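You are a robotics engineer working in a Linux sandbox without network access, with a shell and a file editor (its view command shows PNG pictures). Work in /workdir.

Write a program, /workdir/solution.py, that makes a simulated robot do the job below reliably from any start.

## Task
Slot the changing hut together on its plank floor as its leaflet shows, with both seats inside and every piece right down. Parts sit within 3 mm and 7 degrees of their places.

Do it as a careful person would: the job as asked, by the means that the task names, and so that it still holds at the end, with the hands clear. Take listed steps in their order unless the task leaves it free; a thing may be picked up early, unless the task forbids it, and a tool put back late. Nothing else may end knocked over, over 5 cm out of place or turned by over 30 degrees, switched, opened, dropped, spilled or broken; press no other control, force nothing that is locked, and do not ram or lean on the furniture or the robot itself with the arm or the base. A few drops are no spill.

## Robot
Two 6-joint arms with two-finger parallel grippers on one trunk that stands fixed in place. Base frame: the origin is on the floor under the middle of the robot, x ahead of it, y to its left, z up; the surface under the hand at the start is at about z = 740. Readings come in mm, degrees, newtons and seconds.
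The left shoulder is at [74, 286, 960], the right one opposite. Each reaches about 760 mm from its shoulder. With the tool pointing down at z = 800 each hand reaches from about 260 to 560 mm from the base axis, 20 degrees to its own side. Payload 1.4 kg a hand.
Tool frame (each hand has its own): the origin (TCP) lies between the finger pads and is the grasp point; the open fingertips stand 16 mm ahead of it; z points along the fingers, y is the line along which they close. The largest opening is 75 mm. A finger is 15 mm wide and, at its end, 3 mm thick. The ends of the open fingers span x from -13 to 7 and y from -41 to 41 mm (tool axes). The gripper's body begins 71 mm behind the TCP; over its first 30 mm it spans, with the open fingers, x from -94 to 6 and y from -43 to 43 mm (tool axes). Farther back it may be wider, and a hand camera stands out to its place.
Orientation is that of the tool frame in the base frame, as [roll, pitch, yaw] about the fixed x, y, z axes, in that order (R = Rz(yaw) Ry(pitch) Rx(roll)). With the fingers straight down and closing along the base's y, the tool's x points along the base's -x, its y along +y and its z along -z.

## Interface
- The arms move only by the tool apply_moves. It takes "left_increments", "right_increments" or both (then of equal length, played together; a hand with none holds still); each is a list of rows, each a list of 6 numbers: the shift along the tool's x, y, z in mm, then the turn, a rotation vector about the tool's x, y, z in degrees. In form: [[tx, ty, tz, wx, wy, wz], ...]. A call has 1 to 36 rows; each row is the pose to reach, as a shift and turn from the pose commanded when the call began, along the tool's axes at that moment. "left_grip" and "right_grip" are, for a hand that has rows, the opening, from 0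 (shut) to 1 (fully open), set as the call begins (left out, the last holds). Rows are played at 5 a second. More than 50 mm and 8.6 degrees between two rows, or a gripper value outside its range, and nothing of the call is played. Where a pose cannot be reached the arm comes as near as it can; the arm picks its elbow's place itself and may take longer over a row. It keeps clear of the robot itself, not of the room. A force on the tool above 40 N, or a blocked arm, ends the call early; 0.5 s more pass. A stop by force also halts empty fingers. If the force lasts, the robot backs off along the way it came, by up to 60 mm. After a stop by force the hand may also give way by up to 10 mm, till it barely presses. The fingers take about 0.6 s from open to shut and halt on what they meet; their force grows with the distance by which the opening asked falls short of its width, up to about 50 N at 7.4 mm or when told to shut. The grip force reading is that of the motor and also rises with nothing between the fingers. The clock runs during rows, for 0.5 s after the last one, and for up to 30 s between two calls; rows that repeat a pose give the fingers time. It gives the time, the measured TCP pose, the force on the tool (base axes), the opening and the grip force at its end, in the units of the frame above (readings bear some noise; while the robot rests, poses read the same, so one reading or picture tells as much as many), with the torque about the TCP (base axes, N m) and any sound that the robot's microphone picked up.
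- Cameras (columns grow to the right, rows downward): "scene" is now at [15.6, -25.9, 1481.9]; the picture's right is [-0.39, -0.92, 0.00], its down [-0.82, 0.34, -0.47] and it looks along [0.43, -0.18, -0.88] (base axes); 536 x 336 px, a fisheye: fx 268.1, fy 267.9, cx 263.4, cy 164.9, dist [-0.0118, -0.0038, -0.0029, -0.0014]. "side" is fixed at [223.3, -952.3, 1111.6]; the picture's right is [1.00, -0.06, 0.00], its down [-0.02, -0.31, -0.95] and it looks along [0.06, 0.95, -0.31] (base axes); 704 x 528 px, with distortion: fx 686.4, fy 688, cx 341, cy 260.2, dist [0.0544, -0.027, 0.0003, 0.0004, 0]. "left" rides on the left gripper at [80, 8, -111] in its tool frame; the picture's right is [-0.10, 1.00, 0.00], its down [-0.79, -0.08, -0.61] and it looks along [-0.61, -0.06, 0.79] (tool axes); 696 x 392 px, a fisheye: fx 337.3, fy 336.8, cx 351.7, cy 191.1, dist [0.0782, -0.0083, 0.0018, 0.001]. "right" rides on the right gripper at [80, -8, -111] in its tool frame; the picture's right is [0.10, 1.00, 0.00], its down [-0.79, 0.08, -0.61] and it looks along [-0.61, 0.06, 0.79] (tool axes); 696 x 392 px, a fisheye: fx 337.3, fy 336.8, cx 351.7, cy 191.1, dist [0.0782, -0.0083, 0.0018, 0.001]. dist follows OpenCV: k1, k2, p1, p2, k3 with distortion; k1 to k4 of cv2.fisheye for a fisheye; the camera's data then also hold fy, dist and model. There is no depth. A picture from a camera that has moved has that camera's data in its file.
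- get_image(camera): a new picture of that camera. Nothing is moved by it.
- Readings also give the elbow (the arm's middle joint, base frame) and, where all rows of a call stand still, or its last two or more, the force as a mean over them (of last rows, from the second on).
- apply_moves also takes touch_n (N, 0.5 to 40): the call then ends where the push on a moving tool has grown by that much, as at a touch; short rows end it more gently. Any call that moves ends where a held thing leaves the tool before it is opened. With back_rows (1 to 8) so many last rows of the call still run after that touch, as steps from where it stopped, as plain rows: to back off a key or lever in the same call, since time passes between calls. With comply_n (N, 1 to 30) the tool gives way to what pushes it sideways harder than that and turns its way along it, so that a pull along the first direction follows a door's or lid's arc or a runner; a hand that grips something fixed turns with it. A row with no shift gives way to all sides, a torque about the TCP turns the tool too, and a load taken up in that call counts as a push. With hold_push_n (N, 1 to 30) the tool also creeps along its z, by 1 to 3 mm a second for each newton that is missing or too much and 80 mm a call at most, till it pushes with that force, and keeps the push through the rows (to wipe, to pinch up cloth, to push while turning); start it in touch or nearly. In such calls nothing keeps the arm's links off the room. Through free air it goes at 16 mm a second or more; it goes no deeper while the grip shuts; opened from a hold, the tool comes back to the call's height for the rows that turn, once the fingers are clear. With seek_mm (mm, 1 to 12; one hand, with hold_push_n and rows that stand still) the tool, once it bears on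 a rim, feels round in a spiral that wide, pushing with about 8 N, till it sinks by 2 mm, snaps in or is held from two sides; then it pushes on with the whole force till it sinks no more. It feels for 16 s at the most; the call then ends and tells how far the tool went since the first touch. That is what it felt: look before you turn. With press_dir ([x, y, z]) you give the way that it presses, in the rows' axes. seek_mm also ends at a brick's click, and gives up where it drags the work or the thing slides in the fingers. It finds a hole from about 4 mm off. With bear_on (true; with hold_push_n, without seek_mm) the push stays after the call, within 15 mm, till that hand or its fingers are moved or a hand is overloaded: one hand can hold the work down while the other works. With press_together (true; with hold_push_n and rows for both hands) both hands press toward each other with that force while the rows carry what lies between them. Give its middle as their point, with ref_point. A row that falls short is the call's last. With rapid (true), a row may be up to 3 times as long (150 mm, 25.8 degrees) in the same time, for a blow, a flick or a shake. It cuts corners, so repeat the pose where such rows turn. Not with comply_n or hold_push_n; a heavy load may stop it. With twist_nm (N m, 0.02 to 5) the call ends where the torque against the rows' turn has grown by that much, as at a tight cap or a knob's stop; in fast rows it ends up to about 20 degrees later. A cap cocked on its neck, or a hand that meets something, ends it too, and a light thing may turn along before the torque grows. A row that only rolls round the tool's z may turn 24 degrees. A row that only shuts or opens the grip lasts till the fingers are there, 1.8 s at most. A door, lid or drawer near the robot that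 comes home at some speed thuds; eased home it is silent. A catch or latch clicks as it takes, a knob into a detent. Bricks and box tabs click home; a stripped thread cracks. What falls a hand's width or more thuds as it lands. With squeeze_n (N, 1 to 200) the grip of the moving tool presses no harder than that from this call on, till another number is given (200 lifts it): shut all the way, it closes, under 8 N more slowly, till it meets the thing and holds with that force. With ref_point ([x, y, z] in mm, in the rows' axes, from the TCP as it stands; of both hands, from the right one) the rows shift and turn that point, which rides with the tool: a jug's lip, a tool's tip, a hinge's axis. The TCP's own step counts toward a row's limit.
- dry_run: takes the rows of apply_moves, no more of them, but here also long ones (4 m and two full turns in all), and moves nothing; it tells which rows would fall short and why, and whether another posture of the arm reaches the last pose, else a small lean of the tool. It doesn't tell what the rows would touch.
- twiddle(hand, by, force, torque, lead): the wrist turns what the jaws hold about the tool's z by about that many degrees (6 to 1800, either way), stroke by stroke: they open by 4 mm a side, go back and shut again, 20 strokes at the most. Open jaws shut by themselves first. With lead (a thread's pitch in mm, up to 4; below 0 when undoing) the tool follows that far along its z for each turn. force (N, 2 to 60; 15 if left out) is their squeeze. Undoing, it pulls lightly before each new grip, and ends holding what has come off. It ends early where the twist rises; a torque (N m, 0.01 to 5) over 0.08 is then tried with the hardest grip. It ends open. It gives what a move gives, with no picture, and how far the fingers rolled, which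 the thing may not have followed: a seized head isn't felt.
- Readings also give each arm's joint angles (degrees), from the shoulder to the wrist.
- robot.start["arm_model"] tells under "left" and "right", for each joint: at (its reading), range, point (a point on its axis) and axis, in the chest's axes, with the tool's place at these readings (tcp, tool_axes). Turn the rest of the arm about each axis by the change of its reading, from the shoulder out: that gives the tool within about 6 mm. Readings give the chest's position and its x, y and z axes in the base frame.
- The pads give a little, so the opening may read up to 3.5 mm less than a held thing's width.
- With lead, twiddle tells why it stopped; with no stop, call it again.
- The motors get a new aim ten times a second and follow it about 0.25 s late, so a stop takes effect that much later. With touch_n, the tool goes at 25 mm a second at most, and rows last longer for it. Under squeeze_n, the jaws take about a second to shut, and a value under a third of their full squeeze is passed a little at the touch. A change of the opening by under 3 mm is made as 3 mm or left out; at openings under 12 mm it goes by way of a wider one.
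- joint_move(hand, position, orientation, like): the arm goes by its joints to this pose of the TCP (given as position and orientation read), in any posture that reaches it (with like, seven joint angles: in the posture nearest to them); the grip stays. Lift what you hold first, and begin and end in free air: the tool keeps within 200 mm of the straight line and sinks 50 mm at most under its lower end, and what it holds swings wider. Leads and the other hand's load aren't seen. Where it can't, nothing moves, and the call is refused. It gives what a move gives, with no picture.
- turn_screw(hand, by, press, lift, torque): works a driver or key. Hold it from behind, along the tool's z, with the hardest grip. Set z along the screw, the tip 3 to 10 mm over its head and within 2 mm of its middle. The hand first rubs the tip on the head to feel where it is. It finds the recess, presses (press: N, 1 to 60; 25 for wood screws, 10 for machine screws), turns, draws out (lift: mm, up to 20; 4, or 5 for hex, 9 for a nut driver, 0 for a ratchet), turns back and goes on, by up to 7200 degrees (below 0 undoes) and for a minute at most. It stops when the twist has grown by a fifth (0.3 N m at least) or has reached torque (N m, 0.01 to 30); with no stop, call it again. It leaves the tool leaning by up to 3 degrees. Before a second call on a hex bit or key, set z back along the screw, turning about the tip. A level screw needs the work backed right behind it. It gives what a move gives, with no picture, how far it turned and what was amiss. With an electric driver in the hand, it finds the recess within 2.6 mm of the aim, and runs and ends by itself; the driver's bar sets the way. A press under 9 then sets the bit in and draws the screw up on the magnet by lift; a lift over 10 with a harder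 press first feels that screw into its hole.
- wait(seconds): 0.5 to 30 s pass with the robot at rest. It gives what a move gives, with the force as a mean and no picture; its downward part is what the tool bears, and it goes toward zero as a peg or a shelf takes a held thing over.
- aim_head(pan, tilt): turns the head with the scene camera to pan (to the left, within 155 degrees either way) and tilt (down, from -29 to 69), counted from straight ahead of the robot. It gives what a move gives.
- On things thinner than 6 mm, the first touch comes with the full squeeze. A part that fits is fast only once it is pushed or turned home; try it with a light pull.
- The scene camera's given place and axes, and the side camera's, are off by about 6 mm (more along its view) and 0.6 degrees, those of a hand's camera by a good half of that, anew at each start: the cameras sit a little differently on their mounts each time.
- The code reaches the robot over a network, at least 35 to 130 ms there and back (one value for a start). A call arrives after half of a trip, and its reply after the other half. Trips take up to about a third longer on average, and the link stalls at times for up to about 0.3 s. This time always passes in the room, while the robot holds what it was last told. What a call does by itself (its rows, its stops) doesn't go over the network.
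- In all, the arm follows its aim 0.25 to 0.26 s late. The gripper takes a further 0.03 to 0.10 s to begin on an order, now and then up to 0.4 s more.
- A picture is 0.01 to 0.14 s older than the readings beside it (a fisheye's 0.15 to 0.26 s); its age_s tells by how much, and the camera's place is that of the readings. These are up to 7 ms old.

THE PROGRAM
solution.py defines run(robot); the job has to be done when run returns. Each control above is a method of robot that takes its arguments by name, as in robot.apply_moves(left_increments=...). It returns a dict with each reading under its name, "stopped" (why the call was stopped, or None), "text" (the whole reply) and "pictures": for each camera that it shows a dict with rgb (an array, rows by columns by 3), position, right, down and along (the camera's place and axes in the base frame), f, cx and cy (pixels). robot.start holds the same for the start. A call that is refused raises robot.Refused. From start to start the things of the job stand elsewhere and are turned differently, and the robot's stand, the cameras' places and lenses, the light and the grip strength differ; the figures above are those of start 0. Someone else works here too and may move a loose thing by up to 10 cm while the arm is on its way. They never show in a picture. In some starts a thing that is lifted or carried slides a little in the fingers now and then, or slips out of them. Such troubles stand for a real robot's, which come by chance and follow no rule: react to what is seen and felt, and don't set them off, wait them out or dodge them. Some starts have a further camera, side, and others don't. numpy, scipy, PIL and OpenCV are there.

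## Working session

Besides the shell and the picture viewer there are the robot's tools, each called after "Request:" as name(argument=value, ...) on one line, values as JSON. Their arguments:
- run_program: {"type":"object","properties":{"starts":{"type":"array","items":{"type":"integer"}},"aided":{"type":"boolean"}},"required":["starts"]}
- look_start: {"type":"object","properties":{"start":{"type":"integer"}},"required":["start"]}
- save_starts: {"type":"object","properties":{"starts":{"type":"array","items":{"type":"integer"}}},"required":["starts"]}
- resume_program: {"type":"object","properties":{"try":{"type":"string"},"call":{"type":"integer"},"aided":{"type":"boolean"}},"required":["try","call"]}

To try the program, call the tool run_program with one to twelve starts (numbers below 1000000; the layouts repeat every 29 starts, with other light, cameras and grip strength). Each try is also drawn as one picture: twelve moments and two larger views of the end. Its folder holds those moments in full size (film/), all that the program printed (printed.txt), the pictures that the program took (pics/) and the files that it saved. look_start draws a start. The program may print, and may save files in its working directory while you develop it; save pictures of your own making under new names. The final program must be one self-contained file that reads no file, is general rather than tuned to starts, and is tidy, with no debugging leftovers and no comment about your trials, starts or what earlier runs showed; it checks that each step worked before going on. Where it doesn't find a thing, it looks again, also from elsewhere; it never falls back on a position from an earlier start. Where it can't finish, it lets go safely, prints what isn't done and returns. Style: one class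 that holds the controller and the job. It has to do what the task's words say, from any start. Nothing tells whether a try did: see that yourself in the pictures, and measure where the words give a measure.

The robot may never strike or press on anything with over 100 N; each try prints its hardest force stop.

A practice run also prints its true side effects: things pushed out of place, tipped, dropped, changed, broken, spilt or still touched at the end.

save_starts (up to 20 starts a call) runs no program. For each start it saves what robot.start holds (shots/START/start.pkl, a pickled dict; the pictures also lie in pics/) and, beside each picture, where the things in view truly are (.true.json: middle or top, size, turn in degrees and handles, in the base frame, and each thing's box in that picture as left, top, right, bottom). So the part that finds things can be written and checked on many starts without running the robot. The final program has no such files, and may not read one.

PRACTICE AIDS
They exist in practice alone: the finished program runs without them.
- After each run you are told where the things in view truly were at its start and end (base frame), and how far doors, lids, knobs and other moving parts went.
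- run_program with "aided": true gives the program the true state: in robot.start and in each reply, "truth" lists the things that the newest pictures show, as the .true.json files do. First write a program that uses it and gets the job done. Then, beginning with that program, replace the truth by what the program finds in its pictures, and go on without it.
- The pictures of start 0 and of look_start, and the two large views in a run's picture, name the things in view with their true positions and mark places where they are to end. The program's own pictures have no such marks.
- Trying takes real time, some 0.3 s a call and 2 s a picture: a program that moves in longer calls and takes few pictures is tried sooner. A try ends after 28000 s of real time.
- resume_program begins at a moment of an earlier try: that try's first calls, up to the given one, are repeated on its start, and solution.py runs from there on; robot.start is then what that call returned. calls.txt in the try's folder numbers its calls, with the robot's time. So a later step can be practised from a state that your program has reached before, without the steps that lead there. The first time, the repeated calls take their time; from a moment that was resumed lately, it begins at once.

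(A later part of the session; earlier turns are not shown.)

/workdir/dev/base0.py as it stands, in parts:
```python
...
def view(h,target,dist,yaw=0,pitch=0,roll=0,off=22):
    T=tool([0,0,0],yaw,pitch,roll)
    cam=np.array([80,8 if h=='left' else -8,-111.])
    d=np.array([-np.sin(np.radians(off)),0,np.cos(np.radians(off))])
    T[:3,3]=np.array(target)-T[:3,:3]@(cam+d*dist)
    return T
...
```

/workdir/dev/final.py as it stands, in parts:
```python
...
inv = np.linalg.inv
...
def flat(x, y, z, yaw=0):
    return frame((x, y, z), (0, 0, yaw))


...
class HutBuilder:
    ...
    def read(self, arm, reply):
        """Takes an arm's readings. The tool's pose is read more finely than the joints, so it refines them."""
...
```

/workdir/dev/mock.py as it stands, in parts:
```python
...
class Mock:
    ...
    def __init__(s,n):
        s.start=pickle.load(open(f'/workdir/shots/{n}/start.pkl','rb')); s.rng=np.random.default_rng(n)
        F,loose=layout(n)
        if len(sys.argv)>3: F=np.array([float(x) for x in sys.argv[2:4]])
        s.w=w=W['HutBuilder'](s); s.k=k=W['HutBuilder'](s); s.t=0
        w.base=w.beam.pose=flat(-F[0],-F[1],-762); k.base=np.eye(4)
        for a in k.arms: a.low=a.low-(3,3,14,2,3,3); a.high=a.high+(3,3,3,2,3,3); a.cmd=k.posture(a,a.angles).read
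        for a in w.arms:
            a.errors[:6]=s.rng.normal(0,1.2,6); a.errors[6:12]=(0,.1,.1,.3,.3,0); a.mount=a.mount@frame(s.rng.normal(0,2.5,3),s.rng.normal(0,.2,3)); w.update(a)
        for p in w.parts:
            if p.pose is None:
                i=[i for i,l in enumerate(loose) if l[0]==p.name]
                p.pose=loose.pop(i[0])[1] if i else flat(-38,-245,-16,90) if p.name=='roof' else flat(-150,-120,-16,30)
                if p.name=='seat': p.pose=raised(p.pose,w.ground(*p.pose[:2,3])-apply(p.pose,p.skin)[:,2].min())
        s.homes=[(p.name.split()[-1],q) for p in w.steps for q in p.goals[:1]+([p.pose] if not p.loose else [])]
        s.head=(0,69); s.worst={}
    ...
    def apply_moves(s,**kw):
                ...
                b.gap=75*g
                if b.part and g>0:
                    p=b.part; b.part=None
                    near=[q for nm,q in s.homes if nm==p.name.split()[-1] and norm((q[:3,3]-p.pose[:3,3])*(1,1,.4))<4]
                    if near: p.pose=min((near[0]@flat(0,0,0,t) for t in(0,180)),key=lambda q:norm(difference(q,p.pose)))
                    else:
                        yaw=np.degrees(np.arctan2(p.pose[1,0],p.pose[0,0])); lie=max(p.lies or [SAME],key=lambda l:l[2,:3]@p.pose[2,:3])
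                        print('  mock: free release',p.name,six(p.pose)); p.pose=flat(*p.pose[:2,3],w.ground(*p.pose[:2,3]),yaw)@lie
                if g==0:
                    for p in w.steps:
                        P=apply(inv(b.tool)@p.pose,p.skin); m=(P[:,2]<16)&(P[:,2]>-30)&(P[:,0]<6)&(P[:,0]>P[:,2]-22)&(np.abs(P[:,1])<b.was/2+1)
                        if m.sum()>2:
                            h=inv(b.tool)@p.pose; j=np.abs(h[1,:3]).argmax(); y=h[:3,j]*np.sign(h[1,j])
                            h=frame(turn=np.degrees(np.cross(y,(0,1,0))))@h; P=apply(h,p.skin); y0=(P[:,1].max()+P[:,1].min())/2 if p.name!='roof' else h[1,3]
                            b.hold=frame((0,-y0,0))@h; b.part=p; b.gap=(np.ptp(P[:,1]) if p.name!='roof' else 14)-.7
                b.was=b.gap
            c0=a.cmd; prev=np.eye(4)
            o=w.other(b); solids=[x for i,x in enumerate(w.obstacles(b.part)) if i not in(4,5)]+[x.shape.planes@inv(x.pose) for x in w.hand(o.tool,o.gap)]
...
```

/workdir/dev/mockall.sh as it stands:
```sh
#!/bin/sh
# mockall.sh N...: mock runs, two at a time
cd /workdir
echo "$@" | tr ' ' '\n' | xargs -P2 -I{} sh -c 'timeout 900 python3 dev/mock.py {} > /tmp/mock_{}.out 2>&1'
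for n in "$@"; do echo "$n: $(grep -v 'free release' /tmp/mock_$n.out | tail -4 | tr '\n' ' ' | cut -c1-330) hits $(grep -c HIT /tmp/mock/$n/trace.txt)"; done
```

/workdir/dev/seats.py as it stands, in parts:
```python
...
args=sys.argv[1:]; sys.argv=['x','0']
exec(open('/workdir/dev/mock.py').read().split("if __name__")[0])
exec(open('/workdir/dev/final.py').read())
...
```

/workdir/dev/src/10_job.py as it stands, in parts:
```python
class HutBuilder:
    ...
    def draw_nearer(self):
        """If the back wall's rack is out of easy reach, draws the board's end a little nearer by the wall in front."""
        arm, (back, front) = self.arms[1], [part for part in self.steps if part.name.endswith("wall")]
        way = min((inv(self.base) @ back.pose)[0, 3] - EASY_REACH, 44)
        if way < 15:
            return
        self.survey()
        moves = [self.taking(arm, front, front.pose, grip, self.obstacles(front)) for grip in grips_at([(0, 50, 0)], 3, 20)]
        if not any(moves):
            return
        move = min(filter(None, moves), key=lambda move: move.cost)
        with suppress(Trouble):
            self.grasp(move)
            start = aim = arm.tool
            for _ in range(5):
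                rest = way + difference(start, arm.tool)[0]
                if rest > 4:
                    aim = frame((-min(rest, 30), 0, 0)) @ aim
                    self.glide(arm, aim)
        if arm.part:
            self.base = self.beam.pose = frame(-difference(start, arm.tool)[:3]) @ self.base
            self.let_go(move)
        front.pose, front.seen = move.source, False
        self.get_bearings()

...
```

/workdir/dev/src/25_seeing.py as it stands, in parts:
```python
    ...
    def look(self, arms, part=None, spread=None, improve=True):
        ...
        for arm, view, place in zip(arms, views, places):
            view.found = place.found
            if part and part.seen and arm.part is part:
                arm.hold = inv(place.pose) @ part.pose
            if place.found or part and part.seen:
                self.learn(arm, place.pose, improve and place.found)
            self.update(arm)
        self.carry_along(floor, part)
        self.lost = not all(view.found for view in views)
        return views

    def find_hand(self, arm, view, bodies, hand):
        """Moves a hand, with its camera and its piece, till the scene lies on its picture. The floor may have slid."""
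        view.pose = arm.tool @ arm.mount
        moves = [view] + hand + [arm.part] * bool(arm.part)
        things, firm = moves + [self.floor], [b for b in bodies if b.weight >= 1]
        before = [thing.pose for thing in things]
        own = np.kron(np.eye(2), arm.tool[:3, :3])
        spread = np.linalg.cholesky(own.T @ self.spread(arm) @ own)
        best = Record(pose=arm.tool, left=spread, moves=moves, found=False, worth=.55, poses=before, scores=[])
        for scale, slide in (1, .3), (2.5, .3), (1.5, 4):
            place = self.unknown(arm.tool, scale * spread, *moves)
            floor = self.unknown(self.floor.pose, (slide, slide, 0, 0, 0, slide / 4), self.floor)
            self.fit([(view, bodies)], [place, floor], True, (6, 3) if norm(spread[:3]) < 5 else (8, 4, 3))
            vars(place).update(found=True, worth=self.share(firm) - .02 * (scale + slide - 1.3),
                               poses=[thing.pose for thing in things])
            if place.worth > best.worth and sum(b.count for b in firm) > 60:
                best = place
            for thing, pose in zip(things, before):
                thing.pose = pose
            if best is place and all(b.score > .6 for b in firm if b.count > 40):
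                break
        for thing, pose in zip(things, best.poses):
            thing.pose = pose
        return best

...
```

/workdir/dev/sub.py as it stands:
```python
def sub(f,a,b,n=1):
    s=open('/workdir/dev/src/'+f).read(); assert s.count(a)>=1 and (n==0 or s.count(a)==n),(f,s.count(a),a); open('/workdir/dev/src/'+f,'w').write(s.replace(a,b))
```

```bash
cd /workdir; sed -i 's/EASY_REACH, 44)/EASY_REACH, 50)/' dev/src/10_job.py
python3 - <<'E'
s=open('/workdir/dev/mock.py').read()
s=s.replace("w.base=w.beam.pose=flat(-F[0],-F[1],-762); k.base","w.base=w.beam.pose=flat(-F[0],-F[1],-762) if F[0]<500 else inv(flat(485,F[1]-1,762,-3.4)); k.base")
s=s.replace("""                if g==0:
""","""                if g==0 and b.part: b.gap=b.was
                elif g==0:
""")
open('/workdir/dev/mock.py','w').write(s)
E
dev/build.sh dev; timeout 570 dev/mockall.sh 1 9 11 3
```

```text
1: The seat: the work board or the plank floor has moved. The hut is built. ['1'] sim 727 real 228 pics 115 []  hits 3
9: The hut is built. ['9'] sim 716 real 187 pics 114 []  hits 4
11: The hut is built. ['11'] sim 711 real 182 pics 114 []  hits 4
3: The hut is built. ['3'] sim 668 real 187 pics 107 []  hits 2
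```

```bash
cd /workdir; grep -B6 -A12 TROUBLE /tmp/mock/1/trace.txt | cut -c1-200| sed -E 's/  +/ /g'; for n in 1 3 9 11; do grep -E "PLAN.*(wall|purple|flag)|HIT" /tmp/mock/$n/trace.txt | cut -c13-150 | sed -E 's/  +/ /g'; done
```

```text
[ 25| 23] spot seat [-151.0 -227.0 -16.0 0.0 0.0 157.0]
[ 25| 25] spot roof [ -27.1 -358.9 -16.3 0.0 0.0 94.0]
[ 25| 27] PLAN c14 seat right final=True cost 1.7 w20 from [-176.0 -358.9 18.2] y-97 p35 r-0 to [50.0 35.0 23.0] y90 p35 r-0 (1.7s)
[ 25| 27] opening 56.0
[ 26| 27] route right -> [-171.8 -324.8 67.3] y-97 p35 r-0 top 142 (0.1s)
[ 31| 29] look#13 c17 r? 1.00/38,0.00/0 [-0.4 -0.3 0.1 -0.1 -0.3 -0.1] | 1.00/70 moved [ 0.4 0.1 0.1 0.0 -0.1 0.0] togoal [ 393.5 -226.0 -4.7 0.2 -0.0 173.0]
[ 31| 29] TROUBLE The seat: the work board or the plank floor has moved.
[ 31| 29] BEARINGS
[ 31| 29] route right -> [-191.6 -383.7 284.0] y-32 p26 r0 top 284 (0.1s)
[ 36| 37] floor [484.9 -80.2 761.9 -0.2 0.1 -3.4]
[ 36| 37] route left -> [-123.8 145.7 142.8] y-20 p10 r-0 top 280 (0.1s)
[ 40| 38] look#17 c22 l 1.00/353,1.00/618 [0.0 0.2 0.1 0.0 0.0 0.1]
[ 40| 38] route left -> [-241.7 518.8 279.6] y38 p27 r1 top 280 (0.1s)
[ 45| 38] route right -> [-123.9 -143.0 143.9] y20 p10 r-0 top 284 (0.1s)
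[ 49| 39] look#20 c25 r 1.00/449,1.00/582 [-0.1 0.1 0.0 0.1 0.1 -0.0]
[ 49| 41] PLAN c25 seat right final=True cost 2.0 w20 from [-176.0 -358.6 18.3] y-97 p40 r-0 to [50.0 35.0 23.0] y90 p40 r-0 (1.9s)
[ 49| 41] opening 56.0
[ 50| 41] route right -> [-171.3 -320.4 64.4] y-97 p40 r-0 top 144 (0.1s)
[ 56| 42] look#23 c28 r? 1.00/40,0.00/0 [-0.5 -0.3 0.1 -0.0 -0.2 -0.1] | 1.00/68 moved [ 0.1 -0.0 -0.0 -0.0 0.0 -0.0] togoal [ 393.5 -226.0 -4.7 0.2 -0.0 172.9]
[ 56| 42] TROUBLE The seat: the work board or the plank floor has moved.
[ 56| 42] BEARINGS
[ 56| 42] route right -> [-191.4 -383.6 284.0] y-32 p26 r0 top 284 (0.1s)
[ 60| 51] floor [484.9 -80.2 761.9 -0.2 0.1 -3.4]
[ 60| 51] route left -> [-123.8 145.7 142.8] y-20 p10 r-0 top 279 (0.1s)
[ 65| 51] look#27 c33 l 1.00/363,1.00/616 [-0.0 -0.0 -0.0 -0.0 -0.0 -0.1]
[ 65| 51] route left -> [-242.0 518.8 279.4] y39 p27 r1 top 279 (0.1s)
[ 70| 52] route right -> [-123.9 -143.0 143.9] y20 p10 r-0 top 284 (0.1s)
[ 73| 52] look#30 c36 r 1.00/442,1.00/584 [-0.0 0.0 -0.0 -0.0 0.0 -0.0]
[ 73| 54] PLAN c36 seat right final=True cost 2.0 w20 from [-176.0 -358.5 18.3] y83 p-20 r-0 to [50.0 35.0 23.0] y-90 p-20 r0 (1.9s)
[ 73| 54] opening 56.0
[ 74| 54] route right -> [-173.5 -338.3 74.7] y83 p-20 r-0 top 144 (0.1s)
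[ 78| 55] look#33 c39 r 1.00/263,1.00/13 [ 0.4 0.5 0.0 -0.3 0.3 0.0] | 1.00/59 moved [-0.5 -0.1 -0.0 0.0 -0.0 0.1] togoal [ 394.0 -225.9 -4.7 0.2 -0.0 173.0]
 PLAN c153 plain wall right final=True cost 2.5 w3 from [ 115.0 -275.0 53.0] y90 p30 r0 to [ 70.0 -30.0 66.0] y90 p30 r-0 (34.9s)
 PLAN c184 doorway wall right final=True cost 1.9 w3 from [ 68.0 -215.0 53.0] y90 p20 r0 to [-10.0 29.9 66.0] y90 p20 r-0 (13.3s)
 PLAN c214 purple door left final=True cost 2.8 w3 from [-66.0 220.0 50.0] y0 p50 r0 to [-42.1 -52.9 52.0] y-0 p50 r0 (2.3s)
 mock: HIT right -3.4 [ -9.3 -353.3 28.0] None
 mock: HIT right -10.4 [ -9.0 -361.4 18.2] None
 mock: HIT right -11.7 [ -9.0 -362.8 16.5] None
 PLAN c334 flag left final=True cost 2.3 w6 from [-55.0 292.3 23.4] y90 p52 r0 to [ 30.0 -1.7 151.9] y-90 p51 r-0 (1.3s)
 PLAN c131 plain wall right final=True cost 2.5 w3 from [ 115.0 -275.0 53.0] y90 p30 r0 to [ 70.0 -30.1 66.0] y90 p30 r0 (32.5s)
 PLAN c162 doorway wall right final=True cost 2.3 w3 from [ 68.0 -285.0 53.0] y90 p20 r0 to [-10.0 -40.0 66.0] y90 p20 r-0 (11.3s)
 PLAN c192 purple door left final=True cost 2.5 w3 from [-66.0 220.0 50.0] y0 p45 r0 to [-42.1 -53.1 52.0] y-0 p45 r0 (1.7s)
 mock: HIT right -7.7 [ -19.8 -234.2 21.7] None
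 mock: HIT right -8.9 [ -19.9 -232.8 20.0] None
 PLAN c311 flag left final=True cost 2.0 w6 from [-55.0 292.3 23.4] y90 p46 r0 to [ 29.9 -2.0 152.0] y-90 p46 r-0 (1.2s)
 PLAN c153 plain wall right final=True cost 2.3 w3 from [ 115.0 -285.0 53.0] y90 p20 r0 to [ 70.0 -39.9 66.0] y90 p20 r-0 (15.2s)
 PLAN c184 doorway wall right final=True cost 2.0 w3 from [ 68.0 -225.0 60.0] y90 p10 r0 to [-10.0 20.1 73.0] y90 p10 r0 (5.2s)
 PLAN c214 purple door right final=True cost 1.8 w3 from [-66.0 220.0 50.0] y0 p35 r0 to [-42.0 -52.9 52.0] y0 p35 r-0 (2.5s)
 mock: HIT right -2.2 [-121.0 173.1 -6.2] None
 mock: HIT right -2.9 [-118.7 175.1 -6.9] None
 mock: HIT right -6.7 [ -18.8 -245.6 22.0] None
 mock: HIT right -8.3 [ -19.0 -245.5 19.9] None
 PLAN c331 flag left final=True cost 1.0 w6 from [-55.0 292.3 23.4] y90 p32 r0 to [ 29.9 -1.6 152.0] y-90 p31 r-0 (1.2s)
 mock: HIT right -4.7 [-166.7 -358.9 -3.8] None
 mock: HIT right -4.8 [-167.5 -358.4 -5.7] None
 PLAN c155 plain wall right final=True cost 2.5 w3 from [ 115.0 -275.0 53.0] y90 p30 r0 to [ 70.0 -30.0 66.0] y90 p30 r-0 (10.7s)
 PLAN c186 doorway wall right final=True cost 2.3 w3 from [ 68.0 -285.0 53.0] y90 p20 r0 to [-10.0 -39.9 66.0] y90 p20 r-0 (7.9s)
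 PLAN c216 purple door left final=True cost 1.5 w3 from [-67.0 220.0 55.0] y0 p20 r0 to [-43.0 -52.9 57.0] y-0 p20 r0 (4.4s)
 mock: HIT right -6.6 [ -18.9 -247.6 22.3] None
 mock: HIT right -8.2 [ -19.2 -246.3 20.4] None
 PLAN c333 flag left final=True cost 0.0 w6 from [-55.0 292.3 23.4] y90 p16 r0 to [ 30.0 -1.7 152.0] y-90 p16 r-0 (0.1s)
```

```bash
cd /workdir; python3 - <<'E'
import sys; sys.path.insert(0,'/workdir/dev')
from sub import sub
S='25_seeing.py'
sub(S,'self.lost = not all(view.found for view in views)','self.lost = any(place.lost for place in places)')
sub(S,'found=False, worth=.55, poses=before, scores=[])','found=False, worth=.55, poses=before)')
sub(S,'''            thing.pose = pose
        return best
''','''            thing.pose = pose
        best.lost = not best.found and sum(b.count for b in firm) > 120
        return best
''')
E
dev/build.sh dev; cp -r dev/src dev/src_v5; timeout 570 dev/mockall.sh 1 26
```

```text
1: The hut is built. ['1'] sim 690 real 184 pics 109 []  hits 3
26: The hut is built. ['26'] sim 724 real 171 pics 114 []  hits 2
```

Request:
run_program(starts=[59,67,69,42,47,35,43,52,55,34])

```text
start 59: the program ran to its end; ended at 1238 s after 463 calls; force stops 0; side effects: none; picture: runs/018_start59/film.png
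truly, at the start (base frame, mm): cabin seat middle [359.0, -307.0, 760.0], turned 157.0 degrees; cabin seat middle [334.0, -439.0, 760.0], turned -97.0 degrees; striped gable middle [570.0, 90.0, 809.0], turned 0.0 degrees; striped gable middle [570.0, 140.0, 809.0], turned 0.0 degrees; striped gable middle [570.0, 190.0, 809.0], turned 0.0 degrees; plain cabin wall middle [625.0, -325.0, 787.0], turned -90.0 degrees; doorway wall middle [578.0, -325.0, 787.0], turned -90.0 degrees; pink cabin door middle [455.0, 90.0, 783.0], turned 0.0 degrees; purple cabin door middle [455.0, 140.0, 783.0], turned 0.0 degrees; picket fence middle [375.0, 100.0, 772.0], turned -90.0 degrees; picket fence middle [375.0, 190.0, 772.0], turned -90.0 degrees; cabin roof middle [483.0, -439.0, 776.0], turned -86.0 degrees; pennant flag middle [455.0, 225.0, 779.0], turned 90.0 degrees; plank floor middle [510.0, -80.0, 754.0], turned -90.0 degrees; hut work board middle [490.0, -80.0, 750.0], turned -90.0 degrees
truly, at the end (base frame, mm): cabin seat middle [531.0, -119.0, 765.0], turned 86.0 degrees; cabin seat middle [535.0, -48.0, 765.0], turned 86.0 degrees; striped gable middle [508.0, -152.0, 811.0], turned -4.0 degrees; striped gable middle [513.0, -82.0, 811.0], turned -4.0 degrees; striped gable middle [518.0, -13.0, 811.0], turned -4.0 degrees; plain cabin wall middle [553.0, -85.0, 800.0], turned -94.0 degrees; doorway wall middle [473.0, -79.0, 800.0], turned -94.0 degrees; pink cabin door middle [456.0, -25.0, 785.0], turned -4.0 degrees; purple cabin door middle [448.0, -131.0, 785.0], turned -4.0 degrees; picket fence middle [395.0, -146.0, 774.0], turned -94.0 degrees; picket fence middle [405.0, -3.0, 774.0], turned -94.0 degrees; cabin roof middle [513.0, -84.0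, 858.0], turned 86.0 degrees; pennant flag middle [512.0, -100.0, 905.0], turned -91.0 degrees
The hut is built.

start 67: the program ran to its end; ended at 1721 s after 628 calls; force stops 0; side effects: none; picture: runs/018_start67/film.png
truly, at the start (base frame, mm): cabin seat middle [213.0, -257.0, 749.0], turned 82.0 degrees; cabin seat middle [235.0, -408.0, 760.0], turned -16.0 degrees; striped gable middle [470.0, 90.0, 809.0], turned 0.0 degrees; striped gable middle [470.0, 140.0, 809.0], turned 0.0 degrees; striped gable middle [470.0, 190.0, 809.0], turned 0.0 degrees; plain cabin wall middle [525.0, -325.0, 787.0], turned -90.0 degrees; doorway wall middle [478.0, -325.0, 787.0], turned -90.0 degrees; pink cabin door middle [355.0, 90.0, 783.0], turned 0.0 degrees; purple cabin door middle [355.0, 140.0, 783.0], turned 0.0 degrees; picket fence middle [275.0, 100.0, 772.0], turned -90.0 degrees; picket fence middle [275.0, 190.0, 772.0], turned -90.0 degrees; cabin roof middle [372.0, -325.0, 776.0], turned -90.0 degrees; pennant flag middle [355.0, 225.0, 779.0], turned 90.0 degrees; plank floor middle [410.0, -80.0, 754.0], turned -90.0 degrees; hut work board middle [390.0, -80.0, 750.0], turned -90.0 degrees; changing hut leaflet middle [676.0, -84.0, 873.0], turned -87.0 degrees
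truly, at the end (base frame, mm): cabin seat middle [460.0, -115.0, 765.0], turned 90.0 degrees; cabin seat middle [461.0, -45.0, 765.0], turned -90.0 degrees; striped gable middle [440.0, -149.0, 811.0], turned 0.0 degrees; striped gable middle [440.0, -79.0, 811.0], turned 0.0 degrees; striped gable middle [440.0, -9.0, 811.0], turned 0.0 degrees; plain cabin wall middle [480.0, -79.0, 800.0], turned -90.0 degrees; doorway wall middle [400.0, -79.0, 800.0], turned -90.0 degrees; pink cabin door middle [380.0, -27.0, 785.0], turned -1.0 degrees; purple cabin door middle [380.0, -133.0, 785.0], turned 0.0 degrees; picket fence middle [328.0, -152.0, 774.0], turned -91.0 degrees; picket fence middle [327.0, -7.0, 774.0], turned -90.0 degrees; cabin roof middle [422.0, -77.0, 865.0], turned -93.0 degrees; pennant flag middle [544.0, -101.0, 748.0], turned -31.0 degrees; tower staircase middle [525.0, -600.0, 775.0], turned -90.0 degrees; slide tower middle [525.0, -680.0, 781.0], turned -90.0 degrees
The roof: the left arm stopped short (out of reach).
The flag: it does not sit right.
The flag: the flag is not to be seen.
FAILED flag
The roof: the flag is not to be seen.
FAILED roof
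Not in place: roof, flag.

start 69: the program ran to its end; ended at 1294 s after 531 calls; force stops 0; side effects: none; picture: runs/018_start69/film.png
truly, at the start (base frame, mm): cabin seat middle [194.0, -144.0, 760.0], turned -51.0 degrees; cabin seat middle [187.0, -288.0, 760.0], turned 129.0 degrees; striped gable middle [420.0, 240.0, 809.0], turned 0.0 degrees; striped gable middle [420.0, 290.0, 809.0], turned 0.0 degrees; striped gable middle [420.0, 340.0, 809.0], turned 0.0 degrees; plain cabin wall middle [475.0, -175.0, 787.0], turned -90.0 degrees; doorway wall middle [428.0, -175.0, 787.0], turned -90.0 degrees; pink cabin door middle [305.0, 240.0, 783.0], turned 0.0 degrees; purple cabin door middle [305.0, 290.0, 783.0], turned 0.0 degrees; picket fence middle [225.0, 250.0, 772.0], turned -90.0 degrees; picket fence middle [225.0, 340.0, 772.0], turned -90.0 degrees; cabin roof middle [322.0, -175.0, 776.0], turned -90.0 degrees; pennant flag middle [305.0, 375.0, 779.0], turned 90.0 degrees; plank floor middle [360.0, 70.0, 754.0], turned -90.0 degrees; hut work board middle [340.0, 70.0, 750.0], turned -90.0 degrees; changing hut leaflet middle [679.0, 92.0, 873.0], turned -97.0 degrees
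truly, at the end (base frame, mm): cabin seat middle [410.0, 105.0, 765.0], turned -90.0 degrees; cabin seat middle [168.0, -305.0, 749.0], turned 138.0 degrees; striped gable middle [390.0, 0.0, 811.0], turned 0.0 degrees; striped gable middle [390.0, 70.0, 811.0], turned 0.0 degrees; striped gable middle [390.0, 140.0, 811.0], turned 0.0 degrees; plain cabin wall middle [430.0, 70.0, 800.0], turned -90.0 degrees; doorway wall middle [350.0, 70.0, 800.0], turned -90.0 degrees; pink cabin door middle [329.0, 123.0, 785.0], turned 0.0 degrees; purple cabin door middle [329.0, 17.0, 785.0], turned 0.0 degrees; picket fence middle [277.0, -1.0, 774.0], turned -90.0 degrees; picket fence middle [277.0, 142.0, 774.0], turned -89.0 degrees; cabin roof middle [390.0, 71.0, 858.0], turned -90.0 degrees; pennant flag middle [391.0, 55.0, 905.0], turned -86.0 degrees; tower staircase middle [475.0, -450.0, 775.0], turned -90.0 degrees; slide tower middle [475.0, -530.0, 781.0], turned -90.0 degrees; striped lifebuoy middle [425.0, -595.0, 746.0], turned -90.0 degrees
The seat: the fingers missed it.
The seat: no hand can take it to its place.
FAILED seat
The flag: it does not sit right.
FAILED flag
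Not in place: seat.

start 42: the program ran to its end; ended at 1362 s after 503 calls; force stops 0; side effects: none; picture: runs/018_start42/film.png
truly, at the start (base frame, mm): cabin seat middle [369.0, -163.0, 760.0], turned 146.0 degrees; cabin seat middle [365.0, -305.0, 760.0], turned -90.0 degrees; striped gable middle [570.0, 140.0, 809.0], turned 0.0 degrees; striped gable middle [570.0, 190.0, 809.0], turned 0.0 degrees; striped gable middle [570.0, 240.0, 809.0], turned 0.0 degrees; plain cabin wall middle [625.0, -275.0, 787.0], turned -90.0 degrees; doorway wall middle [578.0, -275.0, 787.0], turned -90.0 degrees; pink cabin door middle [455.0, 140.0, 783.0], turned 0.0 degrees; purple cabin door middle [455.0, 190.0, 783.0], turned 0.0 degrees; picket fence middle [375.0, 150.0, 772.0], turned -90.0 degrees; picket fence middle [375.0, 240.0, 772.0], turned -90.0 degrees; cabin roof middle [472.0, -275.0, 776.0], turned -90.0 degrees; pennant flag middle [455.0, 275.0, 779.0], turned 90.0 degrees; plank floor middle [510.0, -30.0, 754.0], turned -90.0 degrees; hut work board middle [490.0, -30.0, 750.0], turned -90.0 degrees
truly, at the end (base frame, mm): cabin seat middle [536.0, 3.0, 765.0], turned 86.0 degrees; cabin seat middle [532.0, -66.0, 765.0], turned 86.0 degrees; striped gable middle [509.0, -99.0, 811.0], turned -4.0 degrees; striped gable middle [513.0, -30.0, 811.0], turned -4.0 degrees; striped gable middle [518.0, 40.0, 811.0], turned -4.0 degrees; plain cabin wall middle [554.0, -32.0, 800.0], turned -94.0 degrees; doorway wall middle [474.0, -27.0, 800.0], turned -94.0 degrees; pink cabin door middle [457.0, 26.0, 785.0], turned -4.0 degrees; purple cabin door middle [450.0, -80.0, 785.0], turned -4.0 degrees; picket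 fence middle [397.0, -95.0, 774.0], turned -94.0 degrees; picket fence middle [406.0, 49.0, 774.0], turned -94.0 degrees; cabin roof middle [504.0, -27.0, 863.0], turned -94.0 degrees; pennant flag middle [643.0, -13.0, 743.0], turned -46.0 degrees
The flag: it does not sit right.
The flag: the flag is not to be seen.
FAILED flag
Not in place: flag.

start 47: the program ran to its end; ended at 1208 s after 447 calls; force stops 0; side effects: none; picture: runs/018_start47/film.png
truly, at the start (base frame, mm): cabin seat middle [358.0, -176.0, 760.0], turned -100.0 degrees; cabin seat middle [361.0, -369.0, 760.0], turned -127.0 degrees; striped gable middle [570.0, 140.0, 809.0], turned 0.0 degrees; striped gable middle [570.0, 190.0, 809.0], turned 0.0 degrees; striped gable middle [570.0, 240.0, 809.0], turned 0.0 degrees; plain cabin wall middle [625.0, -275.0, 787.0], turned -90.0 degrees; doorway wall middle [578.0, -275.0, 787.0], turned -90.0 degrees; pink cabin door middle [455.0, 140.0, 783.0], turned 0.0 degrees; purple cabin door middle [455.0, 190.0, 783.0], turned 0.0 degrees; picket fence middle [375.0, 150.0, 772.0], turned -90.0 degrees; picket fence middle [375.0, 240.0, 772.0], turned -90.0 degrees; cabin roof middle [472.0, -275.0, 776.0], turned -90.0 degrees; pennant flag middle [455.0, 275.0, 779.0], turned 90.0 degrees; plank floor middle [510.0, -30.0, 754.0], turned -90.0 degrees; hut work board middle [490.0, -30.0, 750.0], turned -90.0 degrees
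truly, at the end (base frame, mm): cabin seat middle [531.0, -68.0, 765.0], turned 86.0 degrees; cabin seat middle [536.0, 3.0, 765.0], turned -94.0 degrees; striped gable middle [509.0, -101.0, 811.0], turned -4.0 degrees; striped gable middle [513.0, -31.0, 811.0], turned -4.0 degrees; striped gable middle [518.0, 39.0, 811.0], turned -4.0 degrees; plain cabin wall middle [554.0, -34.0, 800.0], turned -94.0 degrees; doorway wall middle [474.0, -29.0, 800.0], turned -94.0 degrees; pink cabin door middle [457.0, 26.0, 785.0], turned -4.0 degrees; purple cabin door middle [450.0, -80.0, 785.0], turned -4.0 degrees; picket fence middle [397.0, -95.0, 774.0], turned -94.0 degrees; picket fence middle [406.0, 49.0, 774.0], turned -93.0 degrees; cabin roof middle [514.0, -31.0, 858.0], turned -94.0 degrees; pennant flag middle [513.0, -46.0, 905.0], turned -89.0 degrees
The hut is built.

start 35: the program ran to its end; ended at 1383 s after 579 calls; force stops 0; side effects: none; picture: runs/018_start35/film.png
truly, at the start (base frame, mm): cabin seat middle [212.0, -70.0, 760.0], turned 52.0 degrees; cabin seat middle [203.0, -140.0, 760.0], turned -94.0 degrees; striped gable middle [420.0, 190.0, 809.0], turned 0.0 degrees; striped gable middle [420.0, 240.0, 809.0], turned 0.0 degrees; striped gable middle [420.0, 290.0, 809.0], turned 0.0 degrees; plain cabin wall middle [475.0, -225.0, 787.0], turned -90.0 degrees; doorway wall middle [428.0, -225.0, 787.0], turned -90.0 degrees; pink cabin door middle [305.0, 190.0, 783.0], turned 0.0 degrees; purple cabin door middle [305.0, 240.0, 783.0], turned 0.0 degrees; picket fence middle [225.0, 200.0, 772.0], turned -90.0 degrees; picket fence middle [225.0, 290.0, 772.0], turned -90.0 degrees; cabin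 roof middle [247.0, -283.0, 776.0], turned -92.0 degrees; pennant flag middle [305.0, 325.0, 779.0], turned 90.0 degrees; plank floor middle [360.0, 20.0, 754.0], turned -90.0 degrees; hut work board middle [340.0, 20.0, 750.0], turned -90.0 degrees; changing hut leaflet middle [683.0, -51.0, 873.0], turned -102.0 degrees
truly, at the end (base frame, mm): cabin seat middle [410.0, 55.0, 765.0], turned -90.0 degrees; cabin seat middle [410.0, -15.0, 765.0], turned -90.0 degrees; striped gable middle [390.0, -49.0, 811.0], turned 0.0 degrees; striped gable middle [390.0, 21.0, 811.0], turned 0.0 degrees; striped gable middle [390.0, 91.0, 811.0], turned 0.0 degrees; plain cabin wall middle [430.0, 20.0, 800.0], turned -90.0 degrees; doorway wall middle [349.0, 20.0, 800.0], turned -90.0 degrees; pink cabin door middle [329.0, 73.0, 785.0], turned 0.0 degrees; purple cabin door middle [329.0, -33.0, 785.0], turned 0.0 degrees; picket fence middle [277.0, -51.0, 774.0], turned -90.0 degrees; picket fence middle [277.0, 92.0, 774.0], turned -90.0 degrees; cabin roof middle [390.0, 20.0, 858.0], turned 90.0 degrees; pennant flag middle [391.0, 5.0, 905.0], turned -86.0 degrees; tower staircase middle [475.0, -500.0, 775.0], turned -90.0 degrees; slide tower middle [475.0, -580.0, 781.0], turned -90.0 degrees; striped lifebuoy middle [425.0, -645.0, 746.0], turned -90.0 degrees
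The seat: it is no longer where it was seen.
The flag: it does not sit right.
The hut is built.

start 43: the program ran to its end; ended at 4173 s after 1544 calls; force stops 1, the hardest at 42 N; side effects: none; picture: runs/018_start43/film.png
truly, at the start (base frame, mm): cabin seat middle [324.0, -97.0, 760.0], turned -84.0 degrees; cabin seat middle [298.0, -286.0, 760.0], turned 143.0 degrees; striped gable middle [520.0, 240.0, 809.0], turned 0.0 degrees; striped gable middle [520.0, 290.0, 809.0], turned 0.0 degrees; striped gable middle [520.0, 340.0, 809.0], turned 0.0 degrees; plain cabin wall middle [575.0, -175.0, 787.0], turned -90.0 degrees; doorway wall middle [528.0, -175.0, 787.0], turned -90.0 degrees; pink cabin door middle [405.0, 240.0, 783.0], turned 0.0 degrees; purple cabin door middle [405.0, 290.0, 783.0], turned 0.0 degrees; picket fence middle [325.0, 250.0, 772.0], turned -90.0 degrees; picket fence middle [325.0, 340.0, 772.0], turned -90.0 degrees; cabin roof middle [422.0, -175.0, 776.0], turned -90.0 degrees; pennant flag middle [405.0, 375.0, 779.0], turned 90.0 degrees; hut work board middle [440.0, 70.0, 750.0], turned -90.0 degrees; plank floor middle [460.0, 70.0, 754.0], turned -90.0 degrees
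truly, at the end (base frame, mm): cabin seat middle [508.0, 113.0, 765.0], turned 103.0 degrees; cabin seat middle [525.0, 45.0, 765.0], turned -77.0 degrees; striped gable middle [513.0, 7.0, 811.0], turned 13.0 degrees; striped gable middle [493.0, 100.0, 779.0], turned 13.0 degrees; striped gable middle [465.0, 201.0, 763.0], turned 13.0 degrees; plain cabin wall middle [556.0, 85.0, 800.0], turned -93.0 degrees; doorway wall middle [458.0, 66.0, 806.0], turned -76.0 degrees; pink cabin door middle [425.0, 112.0, 785.0], turned 15.0 degrees; purple cabin door middle [450.0, 9.0, 785.0], turned 13.0 degrees; picket fence middle [404.0, -22.0, 774.0], turned -77.0 degrees; picket fence middle [370.0, 118.0, 774.0], turned -76.0 degrees; cabin roof middle [481.0, 68.0, 858.0], turned -68.0 degrees; pennant flag middle [307.0, 16.0, 748.0], turned 121.0 degrees; tower staircase middle [575.0, -450.0, 775.0], turned -90.0 degrees; slide tower middle [575.0, -530.0, 781.0], turned -90.0 degrees; striped lifebuoy middle [525.0, -595.0, 746.0], turned -90.0 degrees
The seat: it does not sit right.
The seat: the work board or the plank floor has moved.
The seat: the left arm stopped short (stopped in row 6 (left hand): the force on the tool passed its limit at 42 N (the readings are from after the stop); the commanded pose is now the measured one).
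The seat: it does not slip in.
The plain wall: it does not slip in.
The doorway wall: it does not sit right.
FAILED doorway wall
The pink door: it does not sit right.
The fence: the work board or the plank floor has moved.
The roof: it does not sit right.
The roof: it does not slip in.
The roof: it does not sit right.
FAILED roof
The flag: the work board or the plank floor has moved.
The flag: the flag is not to be seen.
FAILED flag
Not in place: doorway wall, roof, flag.

start 52: the program ran to its end; ended at 1830 s after 685 calls; force stops 0; side effects: none; picture: runs/018_start52/film.png
truly, at the start (base frame, mm): cabin seat middle [212.0, -47.0, 760.0], turned 28.0 degrees; cabin seat middle [186.0, -125.0, 760.0], turned 135.0 degrees; striped gable middle [420.0, 240.0, 809.0], turned 0.0 degrees; striped gable middle [420.0, 290.0, 809.0], turned 0.0 degrees; striped gable middle [420.0, 340.0, 809.0], turned 0.0 degrees; plain cabin wall middle [475.0, -175.0, 787.0], turned -90.0 degrees; doorway wall middle [428.0, -175.0, 787.0], turned -90.0 degrees; pink cabin door middle [305.0, 240.0, 783.0], turned 0.0 degrees; purple cabin door middle [305.0, 290.0, 783.0], turned 0.0 degrees; picket fence middle [225.0, 250.0, 772.0], turned -90.0 degrees; picket fence middle [225.0, 340.0, 772.0], turned -90.0 degrees; cabin roof middle [322.0, -175.0, 776.0], turned -90.0 degrees; pennant flag middle [305.0, 375.0, 779.0], turned 90.0 degrees; plank floor middle [360.0, 70.0, 754.0], turned -90.0 degrees; hut work board middle [340.0, 70.0, 750.0], turned -90.0 degrees; changing hut leaflet middle [664.0, 53.0, 873.0], turned -99.0 degrees
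truly, at the end (base frame, mm): cabin seat middle [401.0, 29.0, 765.0], turned -88.0 degrees; cabin seat middle [399.0, 99.0, 765.0], turned 92.0 degrees; striped gable middle [382.0, -7.0, 811.0], turned 2.0 degrees; striped gable middle [380.0, 63.0, 811.0], turned 1.0 degrees; striped gable middle [378.0, 133.0, 811.0], turned 1.0 degrees; plain cabin wall middle [420.0, 64.0, 800.0], turned -88.0 degrees; doorway wall middle [340.0, 62.0, 800.0], turned -89.0 degrees; pink cabin door middle [290.0, 227.0, 783.0], turned 2.0 degrees; purple cabin door middle [297.0, 266.0, 761.0], turned 7.0 degrees; picket fence middle [210.0, 237.0, 772.0], turned -88.0 degrees; picket fence middle [207.0, 327.0, 772.0], turned -88.0 degrees; cabin roof middle [320.0, -184.0, 776.0], turned -88.0 degrees; pennant flag middle [286.0, 366.0, 778.0], turned 92.0 degrees; tower staircase middle [475.0, -450.0, 775.0], turned -90.0 degrees; slide tower middle [475.0, -530.0, 781.0], turned -90.0 degrees; striped lifebuoy middle [425.0, -595.0, 746.0], turned -90.0 degrees
The purple door: the right arm stopped short (out of reach).
The purple door: something is in the fingers' way.
The purple door: it does not slip in.
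The purple door: something is in the fingers' way.
The purple door: the purple door is not to be seen.
FAILED purple door
The pink door: the purple door is not to be seen.
FAILED pink door
The fence: the purple door is not to be seen.
FAILED fence
The fence: the purple door is not to be seen.
FAILED fence
The roof: the purple door is not to be seen.
FAILED roof
The flag: the purple door is not to be seen.
FAILED flag
Not in place: purple door, pink door, fence, fence, roof, flag.

start 55: the program ran to its end; ended at 1217 s after 472 calls; force stops 0; side effects: none; picture: runs/018_start55/film.png
truly, at the start (base frame, mm): cabin seat middle [241.0, -255.0, 760.0], turned 41.0 degrees; cabin seat middle [319.0, -408.0, 749.0], turned 164.0 degrees; striped gable middle [470.0, 140.0, 809.0], turned 0.0 degrees; striped gable middle [470.0, 190.0, 809.0], turned 0.0 degrees; striped gable middle [470.0, 240.0, 809.0], turned 0.0 degrees; plain cabin wall middle [525.0, -275.0, 787.0], turned -90.0 degrees; doorway wall middle [478.0, -275.0, 787.0], turned -90.0 degrees; pink cabin door middle [355.0, 140.0, 783.0], turned 0.0 degrees; purple cabin door middle [355.0, 190.0, 783.0], turned 0.0 degrees; picket fence middle [275.0, 150.0, 772.0], turned -90.0 degrees; picket fence middle [275.0, 240.0, 772.0], turned -90.0 degrees; cabin roof middle [372.0, -275.0, 776.0], turned -90.0 degrees; pennant flag middle [355.0, 275.0, 779.0], turned 90.0 degrees; plank floor middle [410.0, -30.0, 754.0], turned -90.0 degrees; hut work board middle [390.0, -30.0, 750.0], turned -90.0 degrees; changing hut leaflet middle [717.0, 7.0, 873.0], turned -84.0 degrees
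truly, at the end (base frame, mm): cabin seat middle [465.0, 7.0, 765.0], turned 89.0 degrees; cabin seat middle [464.0, -63.0, 765.0], turned -90.0 degrees; striped gable middle [444.0, -98.0, 811.0], turned 0.0 degrees; striped gable middle [445.0, -28.0, 811.0], turned 0.0 degrees; striped gable middle [446.0, 42.0, 811.0], turned -1.0 degrees; plain cabin wall middle [485.0, -29.0, 800.0], turned -91.0 degrees; doorway wall middle [405.0, -28.0, 800.0], turned -91.0 degrees; pink cabin door middle [385.0, 25.0, 785.0], turned -2.0 degrees; purple cabin door middle [383.0, -81.0, 785.0], turned -1.0 degrees; picket fence middle [331.0, -98.0, 774.0], turned -91.0 degrees; picket fence middle [333.0, 45.0, 774.0], turned -91.0 degrees; cabin roof middle [445.0, -28.0, 858.0], turned -91.0 degrees; pennant flag middle [445.0, -44.0, 905.0], turned -86.0 degrees; tower staircase middle [525.0, -550.0, 775.0], turned -90.0 degrees; slide tower middle [525.0, -630.0, 781.0], turned -90.0 degrees; striped lifebuoy middle [475.0, -695.0, 746.0], turned -90.0 degrees
The flag: it does not sit right.
The hut is built.

start 34: the program ran to its end; ended at 3051 s after 1277 calls; force stops 0; side effects: none; picture: runs/018_start34/film.png
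truly, at the start (base frame, mm): cabin seat middle [219.0, -224.0, 760.0], turned -148.0 degrees; cabin seat middle [215.0, -405.0, 760.0], turned -90.0 degrees; striped gable middle [420.0, 40.0, 809.0], turned 0.0 degrees; striped gable middle [420.0, 90.0, 809.0], turned 0.0 degrees; striped gable middle [420.0, 140.0, 809.0], turned 0.0 degrees; plain cabin wall middle [475.0, -375.0, 787.0], turned -90.0 degrees; doorway wall middle [428.0, -375.0, 787.0], turned -90.0 degrees; pink cabin door middle [305.0, 40.0, 783.0], turned 0.0 degrees; purple cabin door middle [305.0, 90.0, 783.0], turned 0.0 degrees; picket fence middle [225.0, 50.0, 772.0], turned -90.0 degrees; picket fence middle [225.0, 140.0, 772.0], turned -90.0 degrees; cabin roof middle [322.0, -375.0, 776.0], turned -90.0 degrees; pennant flag middle [305.0, 175.0, 779.0], turned 90.0 degrees; plank floor middle [360.0, -130.0, 754.0], turned -90.0 degrees; hut work board middle [340.0, -130.0, 750.0], turned -90.0 degrees; changing hut leaflet middle [667.0, -202.0, 873.0], turned -79.0 degrees
truly, at the end (base frame, mm): cabin seat middle [413.0, -93.0, 765.0], turned -90.0 degrees; cabin seat middle [414.0, -163.0, 765.0], turned -89.0 degrees; striped gable middle [396.0, -197.0, 811.0], turned 1.0 degrees; striped gable middle [394.0, -127.0, 811.0], turned 1.0 degrees; striped gable middle [393.0, -57.0, 811.0], turned 1.0 degrees; plain cabin wall middle [434.0, -127.0, 800.0], turned -89.0 degrees; doorway wall middle [354.0, -129.0, 800.0], turned -89.0 degrees; pink cabin door middle [332.0, -77.0, 785.0], turned 1.0 degrees; purple cabin door middle [334.0, -183.0, 785.0], turned 1.0 degrees; picket fence middle [281.0, -203.0, 774.0], turned -89.0 degrees; picket fence middle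 [280.0, -59.0, 774.0], turned -89.0 degrees; cabin roof middle [394.0, -125.0, 858.0], turned -89.0 degrees; pennant flag middle [306.0, -211.0, 764.0], turned -3.0 degrees; tower staircase middle [475.0, -650.0, 775.0], turned -90.0 degrees; plank floor middle [364.0, -129.0, 754.0], turned -89.0 degrees; slide tower middle [475.0, -730.0, 781.0], turned -90.0 degrees
The purple door: the left arm stopped short (out of reach).
The purple door: it does not slip in.
The roof: it does not sit right.
The flag: it does not sit right.
The flag: it does not slip in.
The flag: the flag is not to be seen.
FAILED flag
Not in place: flag.
```

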